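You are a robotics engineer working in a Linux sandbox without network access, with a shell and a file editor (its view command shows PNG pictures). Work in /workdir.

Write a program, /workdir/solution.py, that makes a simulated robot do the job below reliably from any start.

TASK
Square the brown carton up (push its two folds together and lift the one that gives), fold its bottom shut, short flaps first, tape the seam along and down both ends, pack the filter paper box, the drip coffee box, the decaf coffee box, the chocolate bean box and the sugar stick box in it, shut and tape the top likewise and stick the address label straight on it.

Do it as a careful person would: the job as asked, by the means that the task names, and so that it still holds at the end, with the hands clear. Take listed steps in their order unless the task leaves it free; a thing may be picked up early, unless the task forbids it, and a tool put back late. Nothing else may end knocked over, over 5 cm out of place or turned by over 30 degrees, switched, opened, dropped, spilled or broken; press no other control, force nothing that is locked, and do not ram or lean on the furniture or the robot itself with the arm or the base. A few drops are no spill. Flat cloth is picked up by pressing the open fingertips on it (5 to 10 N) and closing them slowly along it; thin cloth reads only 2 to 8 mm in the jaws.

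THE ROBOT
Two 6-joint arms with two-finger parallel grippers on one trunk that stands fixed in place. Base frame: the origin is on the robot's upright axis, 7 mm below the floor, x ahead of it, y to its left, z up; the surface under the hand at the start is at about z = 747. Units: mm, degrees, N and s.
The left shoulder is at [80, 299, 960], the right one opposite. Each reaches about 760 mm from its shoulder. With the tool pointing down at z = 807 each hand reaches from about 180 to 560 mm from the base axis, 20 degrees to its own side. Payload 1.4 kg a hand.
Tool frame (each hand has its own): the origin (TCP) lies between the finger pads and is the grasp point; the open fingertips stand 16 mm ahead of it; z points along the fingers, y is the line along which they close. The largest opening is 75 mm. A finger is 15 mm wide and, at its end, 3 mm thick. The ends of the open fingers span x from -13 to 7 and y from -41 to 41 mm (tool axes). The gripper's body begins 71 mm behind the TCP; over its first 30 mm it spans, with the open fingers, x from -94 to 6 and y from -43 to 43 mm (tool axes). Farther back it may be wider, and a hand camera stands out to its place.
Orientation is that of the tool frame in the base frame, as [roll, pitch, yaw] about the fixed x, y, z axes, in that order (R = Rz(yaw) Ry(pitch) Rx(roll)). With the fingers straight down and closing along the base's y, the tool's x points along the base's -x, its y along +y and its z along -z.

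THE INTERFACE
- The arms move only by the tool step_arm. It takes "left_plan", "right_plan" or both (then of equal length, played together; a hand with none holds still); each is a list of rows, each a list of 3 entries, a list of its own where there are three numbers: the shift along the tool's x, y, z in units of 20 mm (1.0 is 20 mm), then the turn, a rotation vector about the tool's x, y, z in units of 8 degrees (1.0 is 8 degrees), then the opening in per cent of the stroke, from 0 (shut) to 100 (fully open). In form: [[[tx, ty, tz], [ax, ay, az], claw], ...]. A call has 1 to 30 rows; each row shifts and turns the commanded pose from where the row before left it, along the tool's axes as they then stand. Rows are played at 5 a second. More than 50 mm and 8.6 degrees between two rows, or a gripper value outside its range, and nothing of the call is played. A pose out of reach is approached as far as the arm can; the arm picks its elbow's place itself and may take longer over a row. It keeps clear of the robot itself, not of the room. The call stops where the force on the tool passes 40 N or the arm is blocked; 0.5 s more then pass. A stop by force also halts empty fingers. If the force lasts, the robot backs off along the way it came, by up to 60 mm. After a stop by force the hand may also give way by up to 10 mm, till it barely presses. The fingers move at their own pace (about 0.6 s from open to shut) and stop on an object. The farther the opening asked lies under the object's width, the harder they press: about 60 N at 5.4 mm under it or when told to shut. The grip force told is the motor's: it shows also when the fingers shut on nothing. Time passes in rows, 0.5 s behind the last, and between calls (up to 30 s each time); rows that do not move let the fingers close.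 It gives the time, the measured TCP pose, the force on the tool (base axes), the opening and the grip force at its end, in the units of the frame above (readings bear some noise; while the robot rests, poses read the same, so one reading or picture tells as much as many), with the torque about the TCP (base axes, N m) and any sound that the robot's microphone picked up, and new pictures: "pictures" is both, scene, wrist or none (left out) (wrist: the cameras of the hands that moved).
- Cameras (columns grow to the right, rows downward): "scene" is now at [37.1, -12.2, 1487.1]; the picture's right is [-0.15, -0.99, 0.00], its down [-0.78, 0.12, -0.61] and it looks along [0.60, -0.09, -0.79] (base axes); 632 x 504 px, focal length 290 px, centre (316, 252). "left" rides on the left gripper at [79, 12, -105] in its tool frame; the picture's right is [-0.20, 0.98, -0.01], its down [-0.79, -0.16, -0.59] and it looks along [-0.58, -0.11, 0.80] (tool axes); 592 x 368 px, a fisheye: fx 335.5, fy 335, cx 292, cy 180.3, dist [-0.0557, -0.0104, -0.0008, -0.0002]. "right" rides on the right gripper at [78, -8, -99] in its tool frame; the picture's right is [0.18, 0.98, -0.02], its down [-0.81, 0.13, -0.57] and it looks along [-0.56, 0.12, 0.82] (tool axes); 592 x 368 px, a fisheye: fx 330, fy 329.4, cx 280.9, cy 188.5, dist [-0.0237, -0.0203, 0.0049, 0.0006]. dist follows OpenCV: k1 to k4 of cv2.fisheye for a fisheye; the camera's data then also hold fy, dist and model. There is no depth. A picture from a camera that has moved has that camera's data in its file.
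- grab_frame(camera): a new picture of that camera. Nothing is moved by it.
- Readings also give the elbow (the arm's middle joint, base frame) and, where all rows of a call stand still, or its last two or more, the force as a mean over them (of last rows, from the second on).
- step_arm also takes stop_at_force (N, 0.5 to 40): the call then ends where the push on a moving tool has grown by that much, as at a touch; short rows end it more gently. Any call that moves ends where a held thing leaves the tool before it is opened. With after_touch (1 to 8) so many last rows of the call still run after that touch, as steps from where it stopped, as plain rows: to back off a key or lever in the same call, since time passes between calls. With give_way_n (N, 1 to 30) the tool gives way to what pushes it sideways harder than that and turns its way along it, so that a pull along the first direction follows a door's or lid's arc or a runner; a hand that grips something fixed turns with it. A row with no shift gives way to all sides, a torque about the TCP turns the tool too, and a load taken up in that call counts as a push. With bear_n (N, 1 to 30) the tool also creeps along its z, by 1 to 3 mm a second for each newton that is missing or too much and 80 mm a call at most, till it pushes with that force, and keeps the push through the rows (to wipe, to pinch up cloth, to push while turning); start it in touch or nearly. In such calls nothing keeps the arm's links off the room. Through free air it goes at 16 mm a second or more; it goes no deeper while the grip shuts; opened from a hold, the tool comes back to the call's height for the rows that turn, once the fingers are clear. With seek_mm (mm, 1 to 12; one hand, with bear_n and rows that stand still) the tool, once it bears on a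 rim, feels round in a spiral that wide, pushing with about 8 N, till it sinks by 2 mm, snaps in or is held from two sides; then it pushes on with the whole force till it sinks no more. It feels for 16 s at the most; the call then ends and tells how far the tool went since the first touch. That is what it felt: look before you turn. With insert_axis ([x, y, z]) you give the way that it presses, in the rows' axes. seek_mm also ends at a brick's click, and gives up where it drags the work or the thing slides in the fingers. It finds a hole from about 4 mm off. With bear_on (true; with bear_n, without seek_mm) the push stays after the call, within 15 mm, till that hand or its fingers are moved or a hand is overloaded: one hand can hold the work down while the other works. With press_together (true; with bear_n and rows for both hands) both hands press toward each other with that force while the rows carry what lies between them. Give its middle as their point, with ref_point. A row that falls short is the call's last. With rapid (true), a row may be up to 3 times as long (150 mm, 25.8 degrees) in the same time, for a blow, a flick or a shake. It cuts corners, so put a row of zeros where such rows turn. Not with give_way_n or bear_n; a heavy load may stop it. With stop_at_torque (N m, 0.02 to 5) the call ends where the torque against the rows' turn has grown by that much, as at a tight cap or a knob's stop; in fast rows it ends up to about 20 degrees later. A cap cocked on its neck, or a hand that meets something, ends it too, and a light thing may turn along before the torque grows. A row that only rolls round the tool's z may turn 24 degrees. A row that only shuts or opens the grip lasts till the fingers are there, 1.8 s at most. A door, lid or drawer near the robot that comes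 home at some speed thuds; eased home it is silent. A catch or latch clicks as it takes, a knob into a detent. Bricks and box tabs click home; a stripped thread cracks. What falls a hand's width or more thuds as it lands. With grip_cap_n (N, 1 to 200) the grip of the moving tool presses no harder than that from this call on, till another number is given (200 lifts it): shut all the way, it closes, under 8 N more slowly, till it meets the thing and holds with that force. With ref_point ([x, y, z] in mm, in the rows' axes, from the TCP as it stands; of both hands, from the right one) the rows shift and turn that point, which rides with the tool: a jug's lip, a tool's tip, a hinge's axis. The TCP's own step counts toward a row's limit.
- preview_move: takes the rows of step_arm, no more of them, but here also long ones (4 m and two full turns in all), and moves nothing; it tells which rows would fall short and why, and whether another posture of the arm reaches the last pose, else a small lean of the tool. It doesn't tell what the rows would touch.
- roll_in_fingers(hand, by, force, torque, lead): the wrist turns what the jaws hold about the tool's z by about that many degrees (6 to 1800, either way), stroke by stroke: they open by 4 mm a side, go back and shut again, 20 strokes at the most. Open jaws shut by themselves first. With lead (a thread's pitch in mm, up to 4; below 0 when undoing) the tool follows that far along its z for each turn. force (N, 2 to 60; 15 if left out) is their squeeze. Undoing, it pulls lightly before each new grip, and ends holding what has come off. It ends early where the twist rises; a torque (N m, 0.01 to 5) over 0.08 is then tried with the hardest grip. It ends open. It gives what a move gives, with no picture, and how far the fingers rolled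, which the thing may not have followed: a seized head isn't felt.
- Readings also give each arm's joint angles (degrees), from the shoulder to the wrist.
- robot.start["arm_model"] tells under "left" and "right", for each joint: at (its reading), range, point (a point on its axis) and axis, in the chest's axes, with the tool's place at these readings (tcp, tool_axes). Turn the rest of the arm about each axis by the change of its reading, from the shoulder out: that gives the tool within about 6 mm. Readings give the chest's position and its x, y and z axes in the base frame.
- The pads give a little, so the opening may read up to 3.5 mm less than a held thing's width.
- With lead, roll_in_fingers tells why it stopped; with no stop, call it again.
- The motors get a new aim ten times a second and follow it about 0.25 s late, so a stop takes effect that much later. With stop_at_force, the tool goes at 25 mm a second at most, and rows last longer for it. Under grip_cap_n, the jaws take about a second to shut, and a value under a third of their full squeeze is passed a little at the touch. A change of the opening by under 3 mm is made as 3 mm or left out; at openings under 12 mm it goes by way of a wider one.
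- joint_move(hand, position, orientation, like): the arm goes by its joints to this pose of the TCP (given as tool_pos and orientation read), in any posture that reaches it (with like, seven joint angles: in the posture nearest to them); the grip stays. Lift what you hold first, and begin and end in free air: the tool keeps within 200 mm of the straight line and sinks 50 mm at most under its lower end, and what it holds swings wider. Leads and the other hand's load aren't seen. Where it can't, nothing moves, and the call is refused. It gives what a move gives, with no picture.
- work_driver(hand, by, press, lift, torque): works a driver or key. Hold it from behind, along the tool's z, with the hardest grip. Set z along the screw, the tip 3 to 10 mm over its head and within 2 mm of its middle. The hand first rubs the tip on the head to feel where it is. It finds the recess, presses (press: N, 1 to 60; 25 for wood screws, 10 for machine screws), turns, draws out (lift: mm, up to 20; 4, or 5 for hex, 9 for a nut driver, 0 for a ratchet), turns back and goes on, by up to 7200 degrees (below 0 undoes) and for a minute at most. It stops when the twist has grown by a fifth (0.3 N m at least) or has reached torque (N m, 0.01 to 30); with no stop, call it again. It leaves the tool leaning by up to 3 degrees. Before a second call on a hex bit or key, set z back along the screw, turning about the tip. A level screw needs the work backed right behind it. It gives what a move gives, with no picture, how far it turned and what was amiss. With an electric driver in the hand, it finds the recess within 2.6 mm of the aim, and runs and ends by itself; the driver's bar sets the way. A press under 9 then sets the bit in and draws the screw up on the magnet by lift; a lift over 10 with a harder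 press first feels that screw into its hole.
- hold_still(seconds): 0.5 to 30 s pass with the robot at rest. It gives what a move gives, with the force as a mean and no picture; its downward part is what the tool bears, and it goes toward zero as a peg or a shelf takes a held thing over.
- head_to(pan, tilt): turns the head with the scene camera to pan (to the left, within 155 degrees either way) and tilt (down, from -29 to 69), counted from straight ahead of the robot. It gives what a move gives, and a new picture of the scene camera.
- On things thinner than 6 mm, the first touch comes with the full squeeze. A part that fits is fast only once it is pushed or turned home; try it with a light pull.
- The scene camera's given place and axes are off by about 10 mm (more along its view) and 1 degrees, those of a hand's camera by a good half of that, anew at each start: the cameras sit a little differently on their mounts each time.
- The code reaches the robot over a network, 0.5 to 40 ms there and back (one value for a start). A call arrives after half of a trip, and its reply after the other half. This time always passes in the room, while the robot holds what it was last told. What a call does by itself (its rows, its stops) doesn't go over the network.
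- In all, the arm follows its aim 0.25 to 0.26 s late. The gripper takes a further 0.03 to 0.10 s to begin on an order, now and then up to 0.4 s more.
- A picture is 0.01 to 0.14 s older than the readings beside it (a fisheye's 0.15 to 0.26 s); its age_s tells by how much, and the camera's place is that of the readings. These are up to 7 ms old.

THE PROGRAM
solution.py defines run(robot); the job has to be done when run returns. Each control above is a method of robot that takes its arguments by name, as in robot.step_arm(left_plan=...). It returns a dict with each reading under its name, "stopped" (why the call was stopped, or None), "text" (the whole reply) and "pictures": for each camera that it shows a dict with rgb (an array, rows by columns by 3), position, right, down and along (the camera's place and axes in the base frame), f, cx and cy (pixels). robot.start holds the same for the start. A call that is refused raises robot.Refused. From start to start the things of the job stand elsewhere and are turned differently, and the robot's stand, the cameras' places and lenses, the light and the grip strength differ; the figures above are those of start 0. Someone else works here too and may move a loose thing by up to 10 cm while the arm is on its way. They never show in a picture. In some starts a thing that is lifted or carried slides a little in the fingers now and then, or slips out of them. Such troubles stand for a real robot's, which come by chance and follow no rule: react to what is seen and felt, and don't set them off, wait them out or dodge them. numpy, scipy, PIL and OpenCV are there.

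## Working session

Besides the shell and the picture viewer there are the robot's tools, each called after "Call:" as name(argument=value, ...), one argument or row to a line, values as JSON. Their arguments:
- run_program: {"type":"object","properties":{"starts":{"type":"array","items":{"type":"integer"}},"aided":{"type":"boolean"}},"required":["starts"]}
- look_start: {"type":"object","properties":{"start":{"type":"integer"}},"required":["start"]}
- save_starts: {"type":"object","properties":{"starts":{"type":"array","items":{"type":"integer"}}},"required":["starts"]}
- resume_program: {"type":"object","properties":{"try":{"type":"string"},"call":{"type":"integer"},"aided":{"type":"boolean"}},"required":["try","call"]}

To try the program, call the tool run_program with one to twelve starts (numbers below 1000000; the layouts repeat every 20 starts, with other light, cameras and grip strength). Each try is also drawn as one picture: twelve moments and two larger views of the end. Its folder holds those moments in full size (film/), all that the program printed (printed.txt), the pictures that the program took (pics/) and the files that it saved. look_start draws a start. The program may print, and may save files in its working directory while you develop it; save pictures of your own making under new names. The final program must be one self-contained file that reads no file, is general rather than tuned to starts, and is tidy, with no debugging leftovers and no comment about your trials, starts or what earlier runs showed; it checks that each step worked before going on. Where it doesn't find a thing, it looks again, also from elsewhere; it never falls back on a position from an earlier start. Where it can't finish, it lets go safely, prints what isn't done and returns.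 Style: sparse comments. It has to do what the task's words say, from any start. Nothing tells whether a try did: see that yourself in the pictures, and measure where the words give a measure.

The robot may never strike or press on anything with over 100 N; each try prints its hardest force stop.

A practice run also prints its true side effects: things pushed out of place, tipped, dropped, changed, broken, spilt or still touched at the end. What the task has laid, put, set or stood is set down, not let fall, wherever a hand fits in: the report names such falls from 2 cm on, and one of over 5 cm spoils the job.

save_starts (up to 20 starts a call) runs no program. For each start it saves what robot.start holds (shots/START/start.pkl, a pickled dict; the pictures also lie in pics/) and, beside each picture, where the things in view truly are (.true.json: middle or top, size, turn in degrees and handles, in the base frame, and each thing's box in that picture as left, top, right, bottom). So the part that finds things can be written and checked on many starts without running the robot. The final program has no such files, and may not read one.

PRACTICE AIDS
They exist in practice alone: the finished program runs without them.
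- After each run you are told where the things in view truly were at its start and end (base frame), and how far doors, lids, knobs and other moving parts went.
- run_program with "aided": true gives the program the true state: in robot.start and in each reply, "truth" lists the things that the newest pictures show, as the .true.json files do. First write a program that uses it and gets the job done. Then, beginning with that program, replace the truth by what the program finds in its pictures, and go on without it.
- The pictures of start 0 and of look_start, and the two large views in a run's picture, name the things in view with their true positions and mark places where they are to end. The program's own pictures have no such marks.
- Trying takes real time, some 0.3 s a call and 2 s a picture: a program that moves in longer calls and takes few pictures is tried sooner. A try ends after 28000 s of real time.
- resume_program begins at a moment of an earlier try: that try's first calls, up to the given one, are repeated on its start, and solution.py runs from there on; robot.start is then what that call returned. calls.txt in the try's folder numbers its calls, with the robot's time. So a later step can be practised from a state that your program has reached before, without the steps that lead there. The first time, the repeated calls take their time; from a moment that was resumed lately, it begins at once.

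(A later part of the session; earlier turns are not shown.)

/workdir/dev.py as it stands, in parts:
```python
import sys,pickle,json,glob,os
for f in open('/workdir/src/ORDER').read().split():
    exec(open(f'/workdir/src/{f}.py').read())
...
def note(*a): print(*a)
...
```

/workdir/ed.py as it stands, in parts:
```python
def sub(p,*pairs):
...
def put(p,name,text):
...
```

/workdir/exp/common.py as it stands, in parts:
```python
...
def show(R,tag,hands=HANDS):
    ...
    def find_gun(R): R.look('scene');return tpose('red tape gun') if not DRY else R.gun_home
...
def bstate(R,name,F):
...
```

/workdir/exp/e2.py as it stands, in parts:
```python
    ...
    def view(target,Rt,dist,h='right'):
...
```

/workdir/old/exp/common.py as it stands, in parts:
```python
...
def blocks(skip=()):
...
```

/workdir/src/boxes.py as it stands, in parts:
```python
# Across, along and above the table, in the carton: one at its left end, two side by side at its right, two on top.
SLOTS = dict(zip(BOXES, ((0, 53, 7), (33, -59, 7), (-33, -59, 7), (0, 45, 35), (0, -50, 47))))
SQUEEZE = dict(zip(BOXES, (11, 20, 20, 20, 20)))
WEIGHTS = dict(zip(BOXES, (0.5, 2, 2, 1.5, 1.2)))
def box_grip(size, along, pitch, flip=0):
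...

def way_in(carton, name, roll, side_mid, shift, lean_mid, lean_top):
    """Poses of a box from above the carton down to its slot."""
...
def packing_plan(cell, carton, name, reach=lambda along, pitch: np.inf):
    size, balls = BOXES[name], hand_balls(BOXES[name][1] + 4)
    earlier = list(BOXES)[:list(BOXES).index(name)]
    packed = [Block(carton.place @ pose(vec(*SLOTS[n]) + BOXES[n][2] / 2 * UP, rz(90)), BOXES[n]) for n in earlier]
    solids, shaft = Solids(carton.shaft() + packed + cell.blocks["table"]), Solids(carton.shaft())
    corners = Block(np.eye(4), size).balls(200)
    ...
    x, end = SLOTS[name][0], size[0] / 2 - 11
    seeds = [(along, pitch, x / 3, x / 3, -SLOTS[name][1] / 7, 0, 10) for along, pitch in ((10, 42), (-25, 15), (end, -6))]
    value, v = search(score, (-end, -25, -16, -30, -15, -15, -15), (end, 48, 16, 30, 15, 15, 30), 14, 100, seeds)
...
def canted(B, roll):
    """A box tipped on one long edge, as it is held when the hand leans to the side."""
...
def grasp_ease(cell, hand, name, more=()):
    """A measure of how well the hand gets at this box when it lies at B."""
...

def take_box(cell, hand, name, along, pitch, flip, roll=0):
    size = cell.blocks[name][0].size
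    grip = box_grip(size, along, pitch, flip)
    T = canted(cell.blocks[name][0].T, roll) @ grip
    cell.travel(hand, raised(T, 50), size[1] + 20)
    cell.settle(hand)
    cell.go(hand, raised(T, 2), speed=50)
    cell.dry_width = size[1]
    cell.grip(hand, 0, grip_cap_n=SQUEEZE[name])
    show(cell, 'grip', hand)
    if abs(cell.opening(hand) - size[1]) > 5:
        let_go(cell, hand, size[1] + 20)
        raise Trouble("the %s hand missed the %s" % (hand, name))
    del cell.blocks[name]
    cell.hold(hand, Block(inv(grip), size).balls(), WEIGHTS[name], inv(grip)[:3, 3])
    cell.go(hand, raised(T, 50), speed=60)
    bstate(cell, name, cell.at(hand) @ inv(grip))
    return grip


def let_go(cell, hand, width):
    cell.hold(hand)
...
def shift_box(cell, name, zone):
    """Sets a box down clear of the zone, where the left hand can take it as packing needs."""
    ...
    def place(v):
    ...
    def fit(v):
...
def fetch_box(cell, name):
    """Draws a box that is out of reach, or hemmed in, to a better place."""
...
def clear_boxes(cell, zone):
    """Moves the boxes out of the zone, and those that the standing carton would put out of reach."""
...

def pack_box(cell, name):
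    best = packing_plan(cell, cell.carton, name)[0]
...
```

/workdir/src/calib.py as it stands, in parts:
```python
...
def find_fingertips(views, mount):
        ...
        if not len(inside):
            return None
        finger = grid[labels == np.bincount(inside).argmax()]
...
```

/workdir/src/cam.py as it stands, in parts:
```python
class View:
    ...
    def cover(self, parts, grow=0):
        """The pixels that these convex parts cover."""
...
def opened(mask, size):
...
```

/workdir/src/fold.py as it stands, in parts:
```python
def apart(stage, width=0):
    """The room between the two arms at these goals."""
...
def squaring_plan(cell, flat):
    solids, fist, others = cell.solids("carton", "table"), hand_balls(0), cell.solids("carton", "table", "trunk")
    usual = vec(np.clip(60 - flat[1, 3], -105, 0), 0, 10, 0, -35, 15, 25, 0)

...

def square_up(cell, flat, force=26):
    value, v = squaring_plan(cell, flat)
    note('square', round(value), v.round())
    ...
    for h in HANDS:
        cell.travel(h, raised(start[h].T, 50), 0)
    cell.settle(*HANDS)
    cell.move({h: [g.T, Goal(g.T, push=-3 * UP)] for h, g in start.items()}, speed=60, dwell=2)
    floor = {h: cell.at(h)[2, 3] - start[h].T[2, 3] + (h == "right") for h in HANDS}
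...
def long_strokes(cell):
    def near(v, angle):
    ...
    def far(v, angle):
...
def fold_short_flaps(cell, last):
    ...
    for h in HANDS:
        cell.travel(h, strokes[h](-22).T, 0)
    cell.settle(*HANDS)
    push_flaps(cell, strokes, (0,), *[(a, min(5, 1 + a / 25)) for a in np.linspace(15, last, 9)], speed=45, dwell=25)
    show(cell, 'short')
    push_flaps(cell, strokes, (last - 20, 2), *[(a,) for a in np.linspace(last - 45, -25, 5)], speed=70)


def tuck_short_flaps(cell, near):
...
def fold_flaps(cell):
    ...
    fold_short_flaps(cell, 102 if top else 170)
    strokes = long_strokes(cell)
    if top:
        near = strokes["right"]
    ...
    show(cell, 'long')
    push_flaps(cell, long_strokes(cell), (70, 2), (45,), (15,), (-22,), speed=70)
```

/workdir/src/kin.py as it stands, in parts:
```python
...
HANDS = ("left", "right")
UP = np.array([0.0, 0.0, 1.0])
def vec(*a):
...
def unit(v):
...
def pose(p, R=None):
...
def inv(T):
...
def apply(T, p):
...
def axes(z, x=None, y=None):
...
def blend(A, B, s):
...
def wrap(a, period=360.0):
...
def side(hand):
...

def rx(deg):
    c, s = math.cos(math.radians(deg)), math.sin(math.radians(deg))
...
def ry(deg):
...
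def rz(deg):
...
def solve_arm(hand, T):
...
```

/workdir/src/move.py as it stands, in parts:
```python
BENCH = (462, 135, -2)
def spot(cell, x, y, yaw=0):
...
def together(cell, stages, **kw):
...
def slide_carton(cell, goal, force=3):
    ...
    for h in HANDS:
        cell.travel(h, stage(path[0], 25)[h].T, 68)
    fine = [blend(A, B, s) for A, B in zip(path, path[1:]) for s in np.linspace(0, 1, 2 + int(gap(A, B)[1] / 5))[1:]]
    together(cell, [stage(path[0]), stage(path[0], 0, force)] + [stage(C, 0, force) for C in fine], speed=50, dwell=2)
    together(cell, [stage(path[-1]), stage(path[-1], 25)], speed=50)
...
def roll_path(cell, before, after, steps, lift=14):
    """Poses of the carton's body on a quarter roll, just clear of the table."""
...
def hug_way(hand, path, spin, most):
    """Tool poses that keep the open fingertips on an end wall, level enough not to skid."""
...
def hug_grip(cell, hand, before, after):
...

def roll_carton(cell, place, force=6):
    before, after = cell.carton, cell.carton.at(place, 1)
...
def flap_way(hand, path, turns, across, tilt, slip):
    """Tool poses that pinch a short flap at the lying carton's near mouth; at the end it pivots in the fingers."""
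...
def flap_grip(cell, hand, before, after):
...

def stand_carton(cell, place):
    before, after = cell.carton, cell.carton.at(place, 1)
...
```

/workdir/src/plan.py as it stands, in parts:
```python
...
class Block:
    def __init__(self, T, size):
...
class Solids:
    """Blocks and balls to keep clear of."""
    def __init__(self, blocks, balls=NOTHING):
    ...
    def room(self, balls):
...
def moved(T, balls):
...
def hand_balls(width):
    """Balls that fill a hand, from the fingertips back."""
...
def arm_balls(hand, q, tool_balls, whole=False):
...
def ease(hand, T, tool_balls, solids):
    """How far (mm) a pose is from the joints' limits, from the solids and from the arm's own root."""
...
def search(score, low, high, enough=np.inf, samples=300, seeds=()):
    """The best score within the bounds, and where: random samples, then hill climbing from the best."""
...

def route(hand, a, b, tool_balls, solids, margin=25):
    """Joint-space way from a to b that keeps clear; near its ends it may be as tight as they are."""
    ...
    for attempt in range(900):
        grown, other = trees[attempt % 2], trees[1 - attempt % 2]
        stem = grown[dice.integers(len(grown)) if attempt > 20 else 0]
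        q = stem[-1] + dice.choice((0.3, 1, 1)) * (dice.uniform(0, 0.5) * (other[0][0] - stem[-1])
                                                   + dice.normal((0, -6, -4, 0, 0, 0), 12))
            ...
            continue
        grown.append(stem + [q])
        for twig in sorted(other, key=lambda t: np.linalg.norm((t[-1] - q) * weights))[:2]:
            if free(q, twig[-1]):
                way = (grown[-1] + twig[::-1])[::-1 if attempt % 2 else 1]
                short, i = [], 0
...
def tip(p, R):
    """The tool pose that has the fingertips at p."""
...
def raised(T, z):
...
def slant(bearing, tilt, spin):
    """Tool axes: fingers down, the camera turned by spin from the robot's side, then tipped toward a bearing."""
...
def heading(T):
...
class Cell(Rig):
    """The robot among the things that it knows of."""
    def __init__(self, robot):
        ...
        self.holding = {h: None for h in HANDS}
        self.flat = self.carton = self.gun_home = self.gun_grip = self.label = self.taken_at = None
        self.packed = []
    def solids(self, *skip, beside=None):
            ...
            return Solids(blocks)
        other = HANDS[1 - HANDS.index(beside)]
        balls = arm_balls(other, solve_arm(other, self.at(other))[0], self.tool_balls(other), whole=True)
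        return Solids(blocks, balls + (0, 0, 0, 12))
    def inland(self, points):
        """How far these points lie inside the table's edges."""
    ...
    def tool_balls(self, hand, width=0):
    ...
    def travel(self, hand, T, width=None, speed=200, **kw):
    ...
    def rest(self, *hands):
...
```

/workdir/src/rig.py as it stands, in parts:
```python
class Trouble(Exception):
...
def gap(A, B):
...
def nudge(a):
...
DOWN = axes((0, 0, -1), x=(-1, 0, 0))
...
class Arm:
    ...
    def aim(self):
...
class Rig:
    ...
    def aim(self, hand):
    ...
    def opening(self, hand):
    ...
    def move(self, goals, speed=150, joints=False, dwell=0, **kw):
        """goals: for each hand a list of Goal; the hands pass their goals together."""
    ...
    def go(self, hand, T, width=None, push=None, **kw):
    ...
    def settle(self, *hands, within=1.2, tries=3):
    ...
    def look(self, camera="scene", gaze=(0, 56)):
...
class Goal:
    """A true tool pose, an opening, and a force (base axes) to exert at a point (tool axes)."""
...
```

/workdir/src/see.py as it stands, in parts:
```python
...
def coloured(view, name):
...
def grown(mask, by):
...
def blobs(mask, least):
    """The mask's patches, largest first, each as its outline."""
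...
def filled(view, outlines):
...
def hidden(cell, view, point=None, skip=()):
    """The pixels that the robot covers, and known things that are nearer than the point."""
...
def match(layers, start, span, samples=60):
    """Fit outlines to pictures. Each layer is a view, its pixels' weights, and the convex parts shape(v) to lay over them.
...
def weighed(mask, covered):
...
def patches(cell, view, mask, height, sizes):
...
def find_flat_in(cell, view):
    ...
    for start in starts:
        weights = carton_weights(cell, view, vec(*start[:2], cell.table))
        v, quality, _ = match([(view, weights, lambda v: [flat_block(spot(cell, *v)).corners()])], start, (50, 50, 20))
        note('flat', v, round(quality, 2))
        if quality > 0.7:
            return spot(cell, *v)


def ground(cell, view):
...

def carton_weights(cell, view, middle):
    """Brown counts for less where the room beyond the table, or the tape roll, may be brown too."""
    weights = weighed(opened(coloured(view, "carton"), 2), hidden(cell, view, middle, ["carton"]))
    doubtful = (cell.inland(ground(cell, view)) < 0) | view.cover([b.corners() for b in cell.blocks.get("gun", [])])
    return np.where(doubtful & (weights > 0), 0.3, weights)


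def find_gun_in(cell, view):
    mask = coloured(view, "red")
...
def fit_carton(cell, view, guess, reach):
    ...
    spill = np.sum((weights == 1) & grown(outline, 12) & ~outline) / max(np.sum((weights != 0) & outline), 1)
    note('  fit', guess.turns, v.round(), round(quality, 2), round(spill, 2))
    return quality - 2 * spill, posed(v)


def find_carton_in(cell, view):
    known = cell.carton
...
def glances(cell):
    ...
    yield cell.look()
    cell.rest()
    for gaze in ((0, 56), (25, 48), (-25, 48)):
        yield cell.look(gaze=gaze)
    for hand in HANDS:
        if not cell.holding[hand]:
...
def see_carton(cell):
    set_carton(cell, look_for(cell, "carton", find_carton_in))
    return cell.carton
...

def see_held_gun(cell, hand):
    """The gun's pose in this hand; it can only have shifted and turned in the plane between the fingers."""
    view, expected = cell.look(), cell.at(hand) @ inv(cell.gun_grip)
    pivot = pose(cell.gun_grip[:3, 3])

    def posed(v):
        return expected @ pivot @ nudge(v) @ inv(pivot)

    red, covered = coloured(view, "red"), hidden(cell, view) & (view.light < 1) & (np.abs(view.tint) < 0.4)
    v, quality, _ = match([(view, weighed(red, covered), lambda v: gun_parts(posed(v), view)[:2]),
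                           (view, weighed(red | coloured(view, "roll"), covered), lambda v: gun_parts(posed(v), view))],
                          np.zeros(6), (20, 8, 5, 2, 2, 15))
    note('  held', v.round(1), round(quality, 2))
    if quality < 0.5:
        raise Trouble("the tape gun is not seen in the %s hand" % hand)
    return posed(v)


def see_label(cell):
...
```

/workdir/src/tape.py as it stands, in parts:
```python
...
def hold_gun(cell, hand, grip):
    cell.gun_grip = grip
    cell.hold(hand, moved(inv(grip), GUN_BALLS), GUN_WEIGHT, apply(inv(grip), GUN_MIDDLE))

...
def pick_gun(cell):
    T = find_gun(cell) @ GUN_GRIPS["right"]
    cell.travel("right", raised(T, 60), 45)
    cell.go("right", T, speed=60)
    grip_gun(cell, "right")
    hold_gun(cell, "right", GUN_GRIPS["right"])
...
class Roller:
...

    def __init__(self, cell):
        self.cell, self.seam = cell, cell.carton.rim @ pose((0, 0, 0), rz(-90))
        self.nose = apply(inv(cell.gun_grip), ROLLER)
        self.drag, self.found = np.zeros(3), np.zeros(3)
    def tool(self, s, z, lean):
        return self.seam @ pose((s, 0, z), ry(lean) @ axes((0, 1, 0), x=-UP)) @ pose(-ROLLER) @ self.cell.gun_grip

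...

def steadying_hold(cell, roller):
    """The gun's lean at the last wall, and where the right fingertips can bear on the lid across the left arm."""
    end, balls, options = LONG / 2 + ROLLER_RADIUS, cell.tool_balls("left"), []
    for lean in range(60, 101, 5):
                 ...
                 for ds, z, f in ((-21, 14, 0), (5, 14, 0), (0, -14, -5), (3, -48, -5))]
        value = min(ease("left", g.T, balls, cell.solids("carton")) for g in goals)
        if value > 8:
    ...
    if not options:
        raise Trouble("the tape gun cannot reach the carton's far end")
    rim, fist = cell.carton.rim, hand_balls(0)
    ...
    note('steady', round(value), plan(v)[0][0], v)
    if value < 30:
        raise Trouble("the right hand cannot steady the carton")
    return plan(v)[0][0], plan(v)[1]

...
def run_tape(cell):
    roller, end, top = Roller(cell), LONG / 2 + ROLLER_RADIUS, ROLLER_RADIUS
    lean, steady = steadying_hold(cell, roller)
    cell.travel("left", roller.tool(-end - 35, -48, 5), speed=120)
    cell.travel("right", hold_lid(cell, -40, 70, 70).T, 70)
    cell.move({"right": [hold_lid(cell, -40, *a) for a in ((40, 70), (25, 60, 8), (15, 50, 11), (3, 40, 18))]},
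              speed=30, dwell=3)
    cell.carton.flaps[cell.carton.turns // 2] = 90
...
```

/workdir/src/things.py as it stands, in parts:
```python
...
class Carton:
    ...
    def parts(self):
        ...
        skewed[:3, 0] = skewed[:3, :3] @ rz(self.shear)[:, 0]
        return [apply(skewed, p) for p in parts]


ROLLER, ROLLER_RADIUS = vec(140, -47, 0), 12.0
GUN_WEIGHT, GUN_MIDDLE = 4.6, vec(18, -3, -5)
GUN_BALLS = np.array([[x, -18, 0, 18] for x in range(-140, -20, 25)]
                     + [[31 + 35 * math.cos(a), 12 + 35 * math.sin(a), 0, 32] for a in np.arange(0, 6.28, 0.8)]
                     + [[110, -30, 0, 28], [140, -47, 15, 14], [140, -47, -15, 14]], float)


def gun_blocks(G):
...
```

View /workdir/v/a.png

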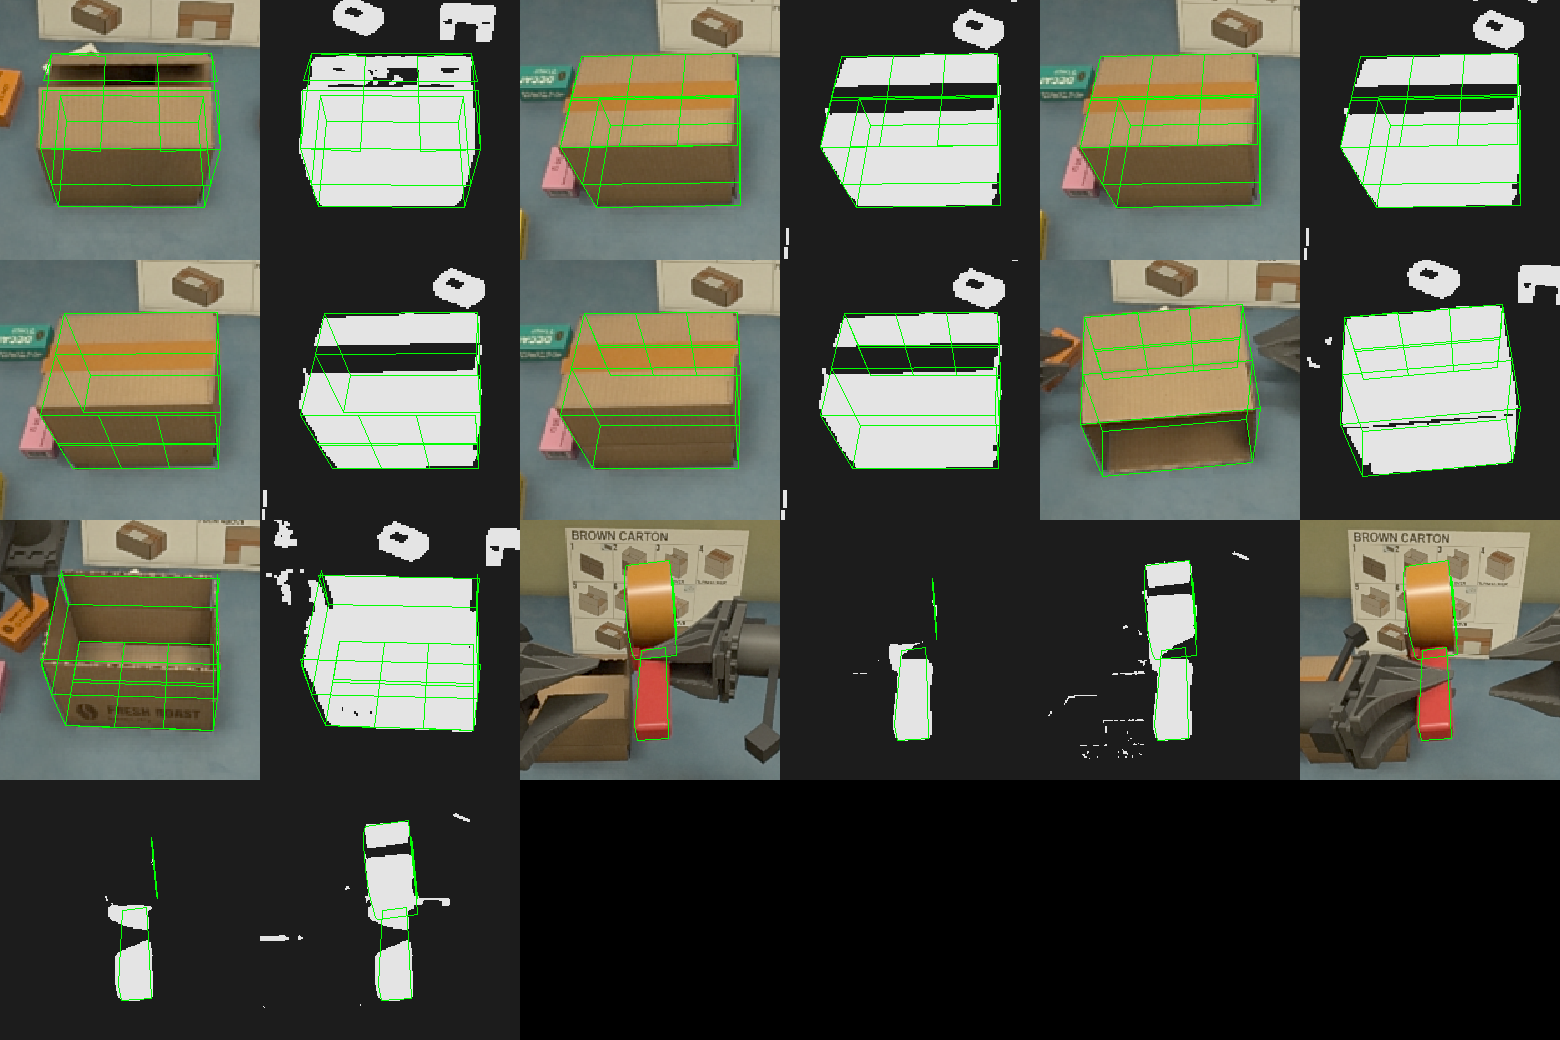

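```bash
cd /workdir && python3 - <<'E'
from ed import *
put('src/see.py','carton_weights','''def carton_weights(cell, view, middle):
    """Brown counts for less where the room beyond the table, the tape roll or the orange box may be brown too."""
    brown = opened(coloured(view, "carton") | coloured(view, "roll"), 2) > 0
    alike = [b.corners() for n in ("gun", "sheet", "drip coffee box") for b in cell.blocks.get(n, [])]
    doubtful = (cell.inland(ground(cell, view)) < 0) | view.cover(alike, 1)
    weights = weighed(brown | filled(view, blobs(brown & ~doubtful, 500)), hidden(cell, view, middle, ["carton"]))
    return np.where((doubtful | hidden(cell, view)) & (weights > 0), 0.3, weights)
''')
sub('src/see.py','''    note('  fit', guess.turns, v.round(), round(quality, 2), round(spill, 2))
    return quality - 2 * spill, posed(v)''','''    shading = np.mean((view.cover(posed(v).lid()) == (view.light > 0.75 * np.percentile(view.light[outline], 92)))[outline & (weights > 0)])
    note('  fit', guess.turns, v.round(), round(quality, 2), round(spill, 2), round(shading, 2))
    return quality - 2 * spill, shading, posed(v)''')
put('src/see.py','find_carton_in','''def find_carton_in(cell, view, rolls=(0,)):
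    """Its outline is much the same however it is rolled; the lit top tells these apart."""
    known, fits = cell.carton, []
    for n in rolls:
        for reach in (25, 130) * (0 <= known.turns + n <= 3):
            quality, shading, carton = fit_carton(cell, view, known.at(known.place, n), reach)
            if quality > 0.6:
                fits.append((quality + shading - 0.15 * abs(n), carton))
            if quality > 0.82:
                break
    return max(fits, key=lambda fit: fit[0], default=(0, None))[1]
''')
sub('src/see.py','look_for(cell, "carton", find_carton_in))','look_for(cell, "carton", find_carton_in, (0,) if cell.packed else (0, -1, 1)))',
'(view.light > 0.75 * np.percentile(view.light[outline], 92))','(view.light > 0.75 * cell.card_light)',
'''        if quality > 0.7:
''','''        if quality > 0.7:
            cell.card_light = np.median(view.light[view.cover([flat_block(spot(cell, *v)).corners()]) & (weights > 0)])
''')
sub('src/plan.py','self.flat = self.carton =','self.flat = self.carton = self.card_light =')
put('src/see.py','see_held_gun','''def see_held_gun(cell, hand):
    """The gun's pose in this hand, seen edge on by the head and face on by the other hand."""
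    expected, pivot = cell.at(hand) @ inv(cell.gun_grip), pose(cell.gun_grip[:3, 3])

    def posed(v):
        return expected @ pivot @ nudge(v) @ inv(pivot)

    def layers(view):
        red, covered = coloured(view, "red"), hidden(cell, view) & (np.abs(view.tint) < 0.2)
        return [(view, weighed(red, covered), lambda v: gun_parts(posed(v), view)[:2]),
                (view, weighed(red | coloured(view, "roll"), covered), lambda v: gun_parts(posed(v), view))]

    v, quality, _ = match(layers(cell.look(other(hand))) + layers(cell.look()), np.zeros(6), (20, 8, 5, 2, 2, 15))
    note('  held', v.round(1), round(quality, 2))
    if quality < 0.5:
        raise Trouble("the tape gun is not seen in the %s hand" % hand)
    return posed(v)
''')
sub('src/kin.py','''def rx(deg):''','''def other(hand):
    return "right" if hand == "left" else "left"


def rx(deg):''')
sub('src/plan.py','''        other = HANDS[1 - HANDS.index(beside)]
        balls = arm_balls(other, solve_arm(other, self.at(other))[0], self.tool_balls(other), whole=True)''','''        h = other(beside)
        balls = arm_balls(h, solve_arm(h, self.at(h))[0], self.tool_balls(h), whole=True)''','grown, other = trees[attempt % 2], trees[1 - attempt % 2]','near, far = trees[attempt % 2], trees[1 - attempt % 2]','stem = grown[dice.integers(len(grown))','stem = near[dice.integers(len(near))','(other[0][0]','(far[0][0]','grown.append','near.append','sorted(other, key','sorted(far, key','(grown[-1]','(near[-1]')
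sub('src/things.py','''        return [apply(skewed, p) for p in parts]
''','''        return [apply(skewed, p) for p in parts]

    def lid(self):
        """The faces that look upward."""
        parts, end = self.parts(), self.turns // 2
        if self.turns % 2:
            return parts[3 + 4 * end:5 + 4 * end] * int(self.flaps[end, 1] > 40)
        corners = np.vstack(parts)
        return [corners[corners[:, 2] > corners[:, 2].max() - 5]]
''')

# ---------------- move
sub('src/move.py','''        cell.travel(h, stage(path[0], 25)[h].T, 68)
''','''        cell.travel(h, stage(path[0], 25)[h].T, 68)
    confirm_carton(cell)
''')
put('src/move.py','roll_carton','''def hug_plan(cell, before):
    """Where a quarter roll between both hands can end, and how they hold the carton for it."""
    best = 1, None
    for ahead in ((20, 45, 0) if before.turns == 0 else (40, 65, 20)):
        after = before.at(before.place @ pose((ahead, 0, 0)), 1)
        value, grips = cell.solids("carton", "table").room(after.block.balls()) - 8, {}
        for h in HANDS[::-1]:
            if value > best[0]:
                own, grips[h] = hug_grip(cell, h, before, after)
                value = min(value, own)
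        if value > best[0]:
            best = value, (after, grips)
        if value > 10:
            break
    note('hug', before.place[:2, 3].round(), round(heading(before.place)), round(best[0]))
    return best


def hug_carton(cell, after, grips, force=6):
    path = roll_path(cell, cell.carton, after, 12)
    ways = {h: hug_way(h, path, *grips[h]) for h in HANDS}

    def stage(i, off=0, push=0):
        return {h: Goal(ways[h][i] @ pose((0, 0, -off)), 50, -push * side(h) * path[i][:3, 1]) for h in HANDS}

    for h in HANDS:
        cell.travel(h, stage(0, 18)[h].T, 50)
    confirm_carton(cell)
    together(cell, [stage(0), stage(0, 0, force)], speed=40, dwell=2)
    together(cell, [stage(i, 0, force) for i in range(1, len(path))], speed=60, dwell=3)
    together(cell, [stage(-1), stage(-1, 18)], speed=40)
    set_carton(cell, after)
''')
put('src/move.py','stand_carton','''def stand_plan(cell, before):
    options = []
    for x in (410, 380):
        after = before.at(spot(cell, x, before.place[1, 3]), 1)
        options += [(*flap_grip(cell, h, before, after), h, after) for h in HANDS]
    value, v, hand, after = max(options, key=lambda o: o[0])
    note('stand', hand, round(value), v)
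    return value + 8, (after, hand, v) if value > -4 else None


def stand_carton(cell, after, hand, v):
    way = flap_way(hand, roll_path(cell, cell.carton, after, 12, 4), cell.carton.turns, *v)
    cell.travel(hand, way[0] @ pose((0, 0, -50)), 30)
    confirm_carton(cell)
    cell.go(hand, way[0], speed=60)
    cell.settle(hand)
    cell.grip(hand, 0, grip_cap_n=15)
    cell.move({hand: way[1:11]}, speed=60)
    cell.move({hand: way[11:] + [Goal(way[-1], push=-5 * UP)]}, speed=40, dwell=2, grip_cap_n=6)
    cell.go(hand, way[-1])
    cell.grip(hand, 24)
    cell.go(hand, way[-1] @ pose((0, 0, -50)), speed=60)
    set_carton(cell, after)


ROLLING_SPOTS = ([(410, 90, 8), (390, 60, 6), (420, 120, 10), (370, 100, 10), (430, 40, 3)],
                 [(430, 65, 4), (425, 40, 1), (430, 90, 7), (420, 15, -2), (405, 65, 4)], [(490, 60, 3), (470, 90, 0)])


def roll_carton(cell, turns):
    """Rolls the carton on, away from the robot, till it has made so many quarter turns."""
    for _ in range(9):
        cell.rest()
        carton = see_carton(cell)
        if carton.turns == turns:
            return
        if carton.turns > turns:
            break
        plan, roll = (stand_plan, stand_carton) if carton.turns == 2 else (hug_plan, hug_carton)
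        way = plan(cell, carton)[1]
        if way:
            roll(cell, *way)
            continue
        places = (spot(cell, *s) for s in ROLLING_SPOTS[carton.turns])
        slide_carton(cell, best_of(places, lambda place: plan(cell, carton.at(place))[0], 8))
    raise Trouble("the carton does not come to stand the right way up")


def carrying_grip(cell, hand, places):
    flap = inv(cell.carton.place) @ cell.carton.hinge(90 * side(hand)) @ vec(0, 0, FLAP - 16, 1)
    balls, solids = hand_balls(56), cell.solids("carton")

    def grip(tilt):
        return pose(flap[:3], ry(-tilt) @ DOWN)

    def score(tilt):
        return min(ease(hand, raised(P @ grip(tilt), z), balls, solids) for P in places for z in (0, 50))

    return grip(best_of((15, 25, 5, 35, 45), score, 20))


def carry_carton(cell, goal):
    """Carries the open carton by its two upright short flaps."""
    start = cell.carton.place
    grips = {h: carrying_grip(cell, h, (start, goal)) for h in HANDS}

    def stage(C, z=0, width=None):
        return {h: Goal(raised(C @ grips[h], z), width) for h in HANDS}

    for h in HANDS:
        cell.travel(h, stage(start, 50)[h].T, 56)
    confirm_carton(cell)
    together(cell, [stage(start)], speed=50)
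    together(cell, [stage(start, 0, 0)], dwell=7, grip_cap_n=12)
    together(cell, [stage(start, 8), stage(goal, 8), stage(goal, 2)], speed=50)
    cell.settle(*HANDS, within=2.5, tries=2)
    together(cell, [stage(goal, 2, 30)] * 3 + [stage(goal, 50)], speed=60)
    set_carton(cell, cell.carton.at(goal))


def to_bench(cell, good=lambda: False):
    bench = spot(cell, *BENCH)
    for _ in range(4):
        cell.rest()
        carton = see_carton(cell)
        if np.all(np.less(gap(carton.place, bench), (7, 2.5))) or good():
            return
        (carry_carton if carton.flaps[carton.turns // 2].max() < 20 else slide_carton)(cell, bench)
    cell.rest()
    see_carton(cell)
''')
sub('src/plan.py','''def route(''','''def best_of(options, score, enough):
    """The first option that scores enough, else the best one."""
    tried = []
    for option in options:
        tried.append((score(option), option))
        if tried[-1][0] >= enough:
            break
    return max(tried, key=lambda o: o[0])[1]


def route(''')

# ---------------- fold
sub('src/fold.py','usual = vec(np.clip(60 - flat[1, 3], -105, 0)','usual = vec(np.clip(ROLLING_SPOTS[0][0][1] - flat[1, 3], -130, 0)',
'''def square_up(cell, flat, force=26):
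''','''def squaring_spot(cell):
    """A place for the flat carton from which it opens onto the rolling spot, with room beside the tape gun."""
    places = (spot(cell, *ROLLING_SPOTS[0][0]) @ pose((0, y, 0)) for y in range(20, 200, 10))
    return best_of(places, lambda flat: Solids(cell.blocks["gun"]).room(flat_block(flat).balls(20)), 55)


def dragging_touch(cell, hand, places):
    balls, solids = hand_balls(40)[8:], cell.solids("carton")
    usual = vec(0, 110 * side(hand) - 75, -20 * side(hand), 10)

    def touch(v):
        return tip((*v[:2], 11), slant(v[2], v[3], v[2])) @ pose((-7, 0, 0))

    def score(v):
        poses = [raised(P @ touch(v), z) for P in places for z in (0, 30)]
        return min([20, cell.inland(poses[0][:3, 3]) - 10] + [ease(hand, T, balls, solids) for T in poses]) - np.abs(v - usual).sum() / 30

    return touch(search(score, usual - (110, 40, 40, 5), usual + (110, 60, 40, 35), 19, 60, [usual])[1])


def drag_flat(cell, goal, force=8):
    start = cell.flat
    touches = {h: dragging_touch(cell, h, (start, goal)) for h in HANDS}

    def stage(share, z=0, press=0, pull=0):
        return {h: Goal(raised(blend(start, goal, share) @ H, z), 40, pull * unit((goal @ H - start @ H)[:3, 3]) - press * UP)
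                for h, H in touches.items()}

    for h in HANDS:
        cell.travel(h, stage(0, 30)[h].T, 40)
    confirm_carton(cell)
    together(cell, [stage(0), stage(0, 0, force)] + [stage(s, 0, force, 0.4 * force) for s in (0, 0.25, 0.5, 0.75, 1)], speed=45, dwell=2)
    show(cell, 'dragged')
    together(cell, [stage(1, 0, force), stage(1), stage(1, 30)], speed=60)
    cell.flat, cell.blocks["carton"] = goal, [flat_block(goal)]


def square_up(cell, force=26):
    flat = cell.flat
''','''        cell.travel(h, raised(start[h].T, 50), 0)
''','''        cell.travel(h, raised(start[h].T, 50), 0)
    confirm_carton(cell)
''','''        cell.travel(h, strokes[h](-22).T, 0)
''','''        cell.travel(h, strokes[h](-22).T, 0)
    confirm_carton(cell)
''','''np.linspace(last - 45, -25, 5)], speed=70)
''','''np.linspace(last - 45, -25, 5)], speed=70)
    cell.carton.flaps[cell.carton.turns // 2, 0] = min(90, 0.58 * last)
''','''(15,), (-22,), speed=70)
''','''(15,), (-22,), speed=70)
    cell.carton.flaps[int(top), 1] = 55
    set_carton(cell, cell.carton)
''','''    strokes = long_strokes(cell)
    if top:''','''    cell.rest()
    see_carton(cell)
    strokes = long_strokes(cell)
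    if top:''')

# ---------------- tape
sub('src/tape.py','cell.hold(hand, moved(','cell.hold(hand, "gun", moved(',
'''    T = find_gun(cell) @ GUN_GRIPS["right"]
    cell.travel("right", raised(T, 60), 45)
    cell.go("right", T, speed=60)
''','''    G = see_gun(cell)
    cell.travel("right", raised(G @ GUN_GRIPS["right"], 70), 45, dwell=1)
    found = find_gun_in(cell, cell.look("right"), G)
    check_unmoved("tape gun", G, found)
    T = found @ GUN_GRIPS["right"]
    cell.move({"right": [raised(T, 45), T]}, speed=60)
''','''    def __init__(self, cell):
        self.cell, self.seam = cell, cell.carton.rim @ pose((0, 0, 0), rz(-90))
        self.nose = apply(inv(cell.gun_grip), ROLLER)''','''    def __init__(self, cell, grip):
        self.cell, self.grip, self.seam = cell, grip, cell.carton.rim @ pose((0, 0, 0), rz(-90))
        self.nose = apply(inv(grip), ROLLER)''','@ self.cell.gun_grip','@ self.grip',
'''    end, balls, options = LONG / 2 + ROLLER_RADIUS, cell.tool_balls("left"), []''','''    end, balls, options = LONG / 2 + ROLLER_RADIUS, np.vstack([hand_balls(22), moved(inv(roller.grip), GUN_BALLS)]), []''',
'cell.solids("carton")) for g','cell.solids("carton", "gun")) for g',
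'''        raise Trouble("the tape gun cannot reach the carton's far end")''','        return None',
'''    if value < 30:
        raise Trouble("the right hand cannot steady the carton")
    return plan(v)[0][0], plan(v)[1]''','''    return (plan(v)[0][0], plan(v)[1]) if value > least else None''','def steadying_hold(cell, roller):','def steadying_hold(cell, roller, least):',
'''Roller(cell), LONG / 2 + ROLLER_RADIUS, ROLLER_RADIUS
    lean, steady = steadying_hold(cell, roller)
''','''Roller(cell, cell.gun_grip), LONG / 2 + ROLLER_RADIUS, ROLLER_RADIUS
    hold = steadying_hold(cell, roller, 28)
    if hold is None:
        raise Trouble("the arms cannot tape the carton where it stands")
    lean, steady = hold
''','''hold_lid(cell, -40, 70, 70).T, 70)
''','''hold_lid(cell, -40, 70, 70).T, 70)
    confirm_carton(cell)
''')
put('src/see.py','find_gun_in','''def find_gun_in(cell, view, expected=None):
    mask = coloured(view, "red")
    found = [middle[:2] for _, middle in patches(cell, view, opened(mask, 2), 48, (55, 190))]
    starts = [] if expected is None else [(*expected[:2, 3], heading(expected))]
    for hub, handle in itertools.permutations(found, 2):
        if 100 < np.linalg.norm(hub - handle) < 155:
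            turn = math.degrees(math.atan2(*(hub - handle)[::-1])) - 12
            starts.append((*(hub - rz(turn)[:2, :2] @ (32, 11)), turn))
    layer = view, weighed(mask, hidden(cell, view)), lambda v: gun_parts(raised(spot(cell, *v), 29), view)[:2]
    for start in starts:
        v, quality, _ = match([layer], start, (15, 15, 10), 10)
        note('gun', v, round(quality, 2))
        if quality > 0.7:
            return raised(spot(cell, *v), 29)
''')

# ---------------- boxes
sub('src/boxes.py','(33, -59, 7), (-33, -59, 7), (0, 45, 35), (0, -50, 47)','(20, -55, 7), (-21, -55, 7), (0, 45, 35), (-14, -50, 47)',
'''def way_in(''','''def packed_block(carton, name):
    x, y, z = SLOTS[name]
    return Block(carton.place @ pose((48 if name == "drip coffee box" else x, y, z + BOXES[name][2] / 2), rz(90)), BOXES[name])


def way_in(''','''    earlier = list(BOXES)[:list(BOXES).index(name)]
    packed = [Block(carton.place @ pose(vec(*SLOTS[n]) + BOXES[n][2] / 2 * UP, rz(90)), BOXES[n]) for n in earlier]
''','''    packed = [packed_block(carton, n) for n in list(BOXES)[:list(BOXES).index(name)]]
''','seeds = [(along, pitch, x / 3, x / 3,','seeds = [(along, pitch, 0, x / 2,')
put('src/boxes.py','take_box','''def take_box(cell, hand, name, along, pitch, flip, roll=0):
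    B, size = cell.blocks[name][0].T, cell.blocks[name][0].size
    grip = box_grip(size, along, pitch, flip)
    cell.travel(hand, raised(canted(B, roll) @ grip, 50), size[1] + 20)
    cell.settle(hand)
    found = find_box_in(cell, cell.look(hand), name) or find_box_in(cell, cell.look(), name)
    note('  hover', found and (inv(B) @ found.T)[:3, 3].round(), found and round(wrap(heading(inv(B) @ found.T), 180)))
    check_unmoved(name, B, found and found.T)
    B = found.T @ pose((0, 0, 0), rz(180 * (found.T[:3, 0] @ B[:3, 0] < 0)))
    T = cell.taken_at = canted(B, roll) @ grip
    cell.move({hand: [raised(T, 35), raised(T, 2)]}, speed=50)
    cell.dry_width = size[1]
    cell.grip(hand, 0, grip_cap_n=SQUEEZE[name])
    if abs(cell.opening(hand) - size[1]) > 5:
        let_go(cell, hand, size[1] + 20)
        raise Trouble("the %s hand missed the %s" % (hand, name))
    del cell.blocks[name]
    cell.hold(hand, name, Block(inv(grip), size).balls(), WEIGHTS[name], inv(grip)[:3, 3])
    cell.go(hand, raised(T, 50), speed=60)
    bstate(cell, name, cell.at(hand) @ inv(grip), hand)
''')
put('src/boxes.py','pack_box','''def shove_box(cell, name):
    """Pushes a packed box against the far wall with the closed fingers, to make room beside it."""
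    carton, (x, y, z), size = cell.carton, SLOTS[name], BOXES[name]
    fist, solids = hand_balls(0), Solids(carton.shaft())
    first, last = x - size[1] / 2 - 13, WIDE / 2 - BOARD - size[1] - 4

    def way(v):
        marks = (first, z + size[2] + 14, 0), (first, z + 18, 0), (last, z + 14, v[1]), (last - 12, z + size[2] + 14, v[1] / 2)
        return [carton.place @ tip((a, y + v[2], h), ry(-lean) @ rz(-90) @ ry(-v[0]) @ DOWN) for a, h, lean in marks]

    value, v = search(lambda v: min([12] + [ease("left", T, fist, solids) for T in way(v)]) - abs(v[2]) / 2 - abs(v[1] - 10) / 4,
                      (0, 0, -5), (45, 14, 15), 11.5, 40)
    note('shove', round(value), v)
    over, down, home, back = way(v)
    cell.move({"left": [Goal(over, 0)] * 3 + [down, home, Goal(home, push=carton.place[:3, 0]), back]}, speed=40)


def pack_box(cell, name):
    best = packing_plan(cell, cell.carton, name)[0]
    for _ in range(3):
        see_boxes(cell)
        B, measure = cell.blocks[name][0].T, grasp_ease(cell, "left", name)
        value, grasp, way = packing_plan(cell, cell.carton, name, lambda *g: 2 + max(measure(B, *g, flip) for flip in (-1, 1)))
        note('pack', name, round(best), grasp, round(value))
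        if value > min(best - 2.5, 7) or not (shift_box(cell, name, []) or fetch_box(cell, name)):
            break
    take_box(cell, "left", name, *grasp, max((-1, 1), key=lambda flip: measure(B, *grasp, flip)))
    way = [B @ box_grip(BOXES[name], *grasp) for B in way]
    cell.travel("left", way[0], speed=150)
    cell.settle("left")
    confirm_carton(cell)
    cell.move({"left": way[1:]}, speed=50, dwell=1)
    show(cell, 'in', 'left')
    if cell.at("left")[2, 3] > way[-1][2, 3] + 12:
        cell.move({"left": way[-2::-1]}, speed=70)
        raise Trouble("the %s does not go down into its place" % name)
    cell.hold("left")
    cell.packed.append(name)
    cell.grip("left", BOXES[name][1] + 10)
    if name == "drip coffee box":
        cell.move({"left": way[-2:-5:-1]}, speed=70)
        bstate(cell, name, cell.carton.place)
        shove_box(cell, name)
        way = way[:-2]
    cell.move({"left": way[-2::-1]}, speed=70)
    bstate(cell, name, cell.carton.place)
''')
open('src/label.py','w').write('''

LABEL_SPOT = vec(-22, 0, 1)
BITE = 14


def label_grip(tilt, bearing, roll):
    """The hand on the label's near edge, one finger above it and one below."""
    R = rz(bearing) @ ry(tilt) @ axes((1, 0, 0), x=(0, math.copysign(1, roll), 0))
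    return tip((BITE - LABEL[0] / 2, 0, 0), R) @ pose((3, 0, 0))


def label_plan(cell, target):
    balls, solids, others = hand_balls(24), cell.solids("feeder"), cell.solids("carton")

    def score(v):
        H = label_grip(*v)
        picking = [ease("right", cell.label @ pose(p) @ H, balls, solids) for p in ((0, 0, 0), (-30, 0, 0), (-20, 0, 70))]
        laying = [ease("right", target @ pose(p) @ H, balls, others) for p in ((0, 0, 0), (0, 0, 70), (-35, 0, 10))]
        return min([20] + picking + laying) - abs(v[0] - 25) / 5 - abs(v[1]) / 4

    value, v = search(score, (15, -35, -1), (60, 45, 1), 19.5, 200)
    note('label plan', round(value), v)
    return label_grip(*v)


def take_label(cell, H):
    cell.travel("right", cell.label @ pose((-30, 0, 0)) @ H, 24)
    cell.settle("right")
    snap(cell, 'before')
    cell.go("right", cell.label @ H, speed=30)
    cell.settle("right")
    snap(cell, 'at')
    cell.grip("right", 0, grip_cap_n=25)
    snap(cell, 'shut')
    cell.hold("right", "label", Block(inv(H), LABEL + (0, 0, 60)).balls())
    cell.go("right", cell.label @ pose((-5, 0, 25)) @ H, speed=25)
    snap(cell, 'peel')
    cell.go("right", cell.label @ pose((-20, 0, 100)) @ H, speed=40)
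    snap(cell, 'off')


def dab(cell, target, x, z=0, force=0, width=40):
    return Goal(target @ tip((x, 0, z), slant(-25, 15, -25)) @ pose((-7, 0, 0)), width, -force * UP)


def stick_label(cell):
    cell.rest()
    see_label(cell)
    target = see_carton(cell).rim @ pose(LABEL_SPOT)
    H = label_plan(cell, target)
    take_label(cell, H)
    lay_label(cell, target, H)


def lay_label(cell, target, H):
    cell.travel("right", target @ pose((0, 0, 100)) @ H, speed=120)
    cell.settle("right")
    snap(cell, 'over')
    for x, z in ((18, 60), (6, 30), (0, 4)):
        cell.go("right", target @ pose((x, 0, z)) @ H, speed=30)
        snap(cell, 'z%d' % z)
    cell.hold("right")
    cell.grip("right", 12)
    snap(cell, 'open')
    cell.go("right", target @ pose((-35, 0, 12)) @ H, speed=25)
    snap(cell, 'away')
    cell.rest("right")
    cell.travel("left", dab(cell, target, 30, 30).T, 40)
    for x in (30, 0, -38):
        cell.move({"left": [dab(cell, target, x, 15), dab(cell, target, x), dab(cell, target, x, 0, 8), dab(cell, target, x, 15)]}, speed=40)
    cell.rest()
    snap(cell, 'done')
''')
open('src/main.py','w').write('''

def working_zone(cell):
    return [Block(spot(cell, 375, 90), (450, 480, 200))]


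def make_room(cell):
    find_things(cell)
    goal = squaring_spot(cell)
    swept = [flat_block(blend(cell.flat, goal, s)) for s in (0.25, 0.5, 0.75, 1)]
    swept = [Block(b.T, b.size + (45, 45, 200)) for b in swept] + [Block(goal @ pose((0, 140, 0)), (160, 120, 200))]
    clear_boxes(cell, working_zone(cell) + swept)


def square_carton(cell):
    goal = squaring_spot(cell)
    for _ in range(4):
        if np.all(np.less(gap(see_flat(cell), goal), (16, 4))):
            break
        drag_flat(cell, goal)
        cell.rest()
    square_up(cell)


def turn_bottom_up(cell):
    roll_carton(cell, 1)
    to_bench(cell)


def turn_top_up(cell):
    roll_carton(cell, 3)
    clear_boxes(cell, working_zone(cell))


def pack_boxes(cell):
    for name in BOXES:
        if name not in cell.packed:
            to_bench(cell, lambda: cell.packed and packing_plan(cell, cell.carton, name)[0] > 6)
            pack_box(cell, name)


def shut_flaps(cell):
    to_bench(cell)
    fold_flaps(cell)


def tape_seam(cell):
    to_bench(cell, lambda: steadying_hold(cell, Roller(cell, GUN_GRIPS["left"]), 40))
    pick_gun(cell)
    pass_gun(cell, "right", "left")
    run_tape(cell)


def free_hands(cell):
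    """Puts back whatever the hands hold, and parks them."""
    for hand, name in cell.holding.items():
        if name != "label" and cell.opening(hand) < 8:
            cell.hold(hand)
            if cell.arms[hand].width < 8:
                cell.go(hand, cell.aim(hand), 20, dwell=3)
    if cell.holding["left"] == "gun":
        cell.rest("right")
        pass_gun(cell, "left", "right")
    if cell.holding["right"] == "gun":
        cell.rest("left")
        return_gun(cell)
    for hand, name in cell.holding.items():
        if name in BOXES:
            cell.travel(hand, raised(cell.taken_at, 50), speed=150)
            cell.go(hand, cell.taken_at, speed=40, dwell=1)
            let_go(cell, hand, cell.opening(hand) + 18)
    cell.rest()


STEPS = [("look the table over", get_ready), ("make room", make_room), ("square the carton", square_carton),
         ("turn its bottom up", turn_bottom_up), ("fold the bottom", shut_flaps), ("tape the bottom", tape_seam),
         ("turn it top up", turn_top_up), ("pack the boxes", pack_boxes), ("fold the top", shut_flaps),
         ("tape the top", tape_seam), ("stick the label on", stick_label)]


def persist(cell, step, tries=4):
    done = False
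    for attempt in range(tries + 1):
        try:
            if attempt:
                free_hands(cell)
            if not done and attempt < tries:
                step(cell)
                done = True
                free_hands(cell)
            return done
        except Trouble as trouble:
            print("Trouble: %s." % trouble)
            note('TROUBLE', trouble, where())
    return False


def run(robot):
    cell = Cell(robot)
    for i, (_, step) in enumerate(STEPS):
        if not persist(cell, step):
            print("Not done: %s." % ", ".join(name for name, _ in STEPS[i:]))
            return
    print("The carton is packed, taped and labelled.")
''')
open('src/ORDER','w').write('kin cam rig calib plan things see move fold tape boxes label main\n')
E
```

```text
(no output)
```

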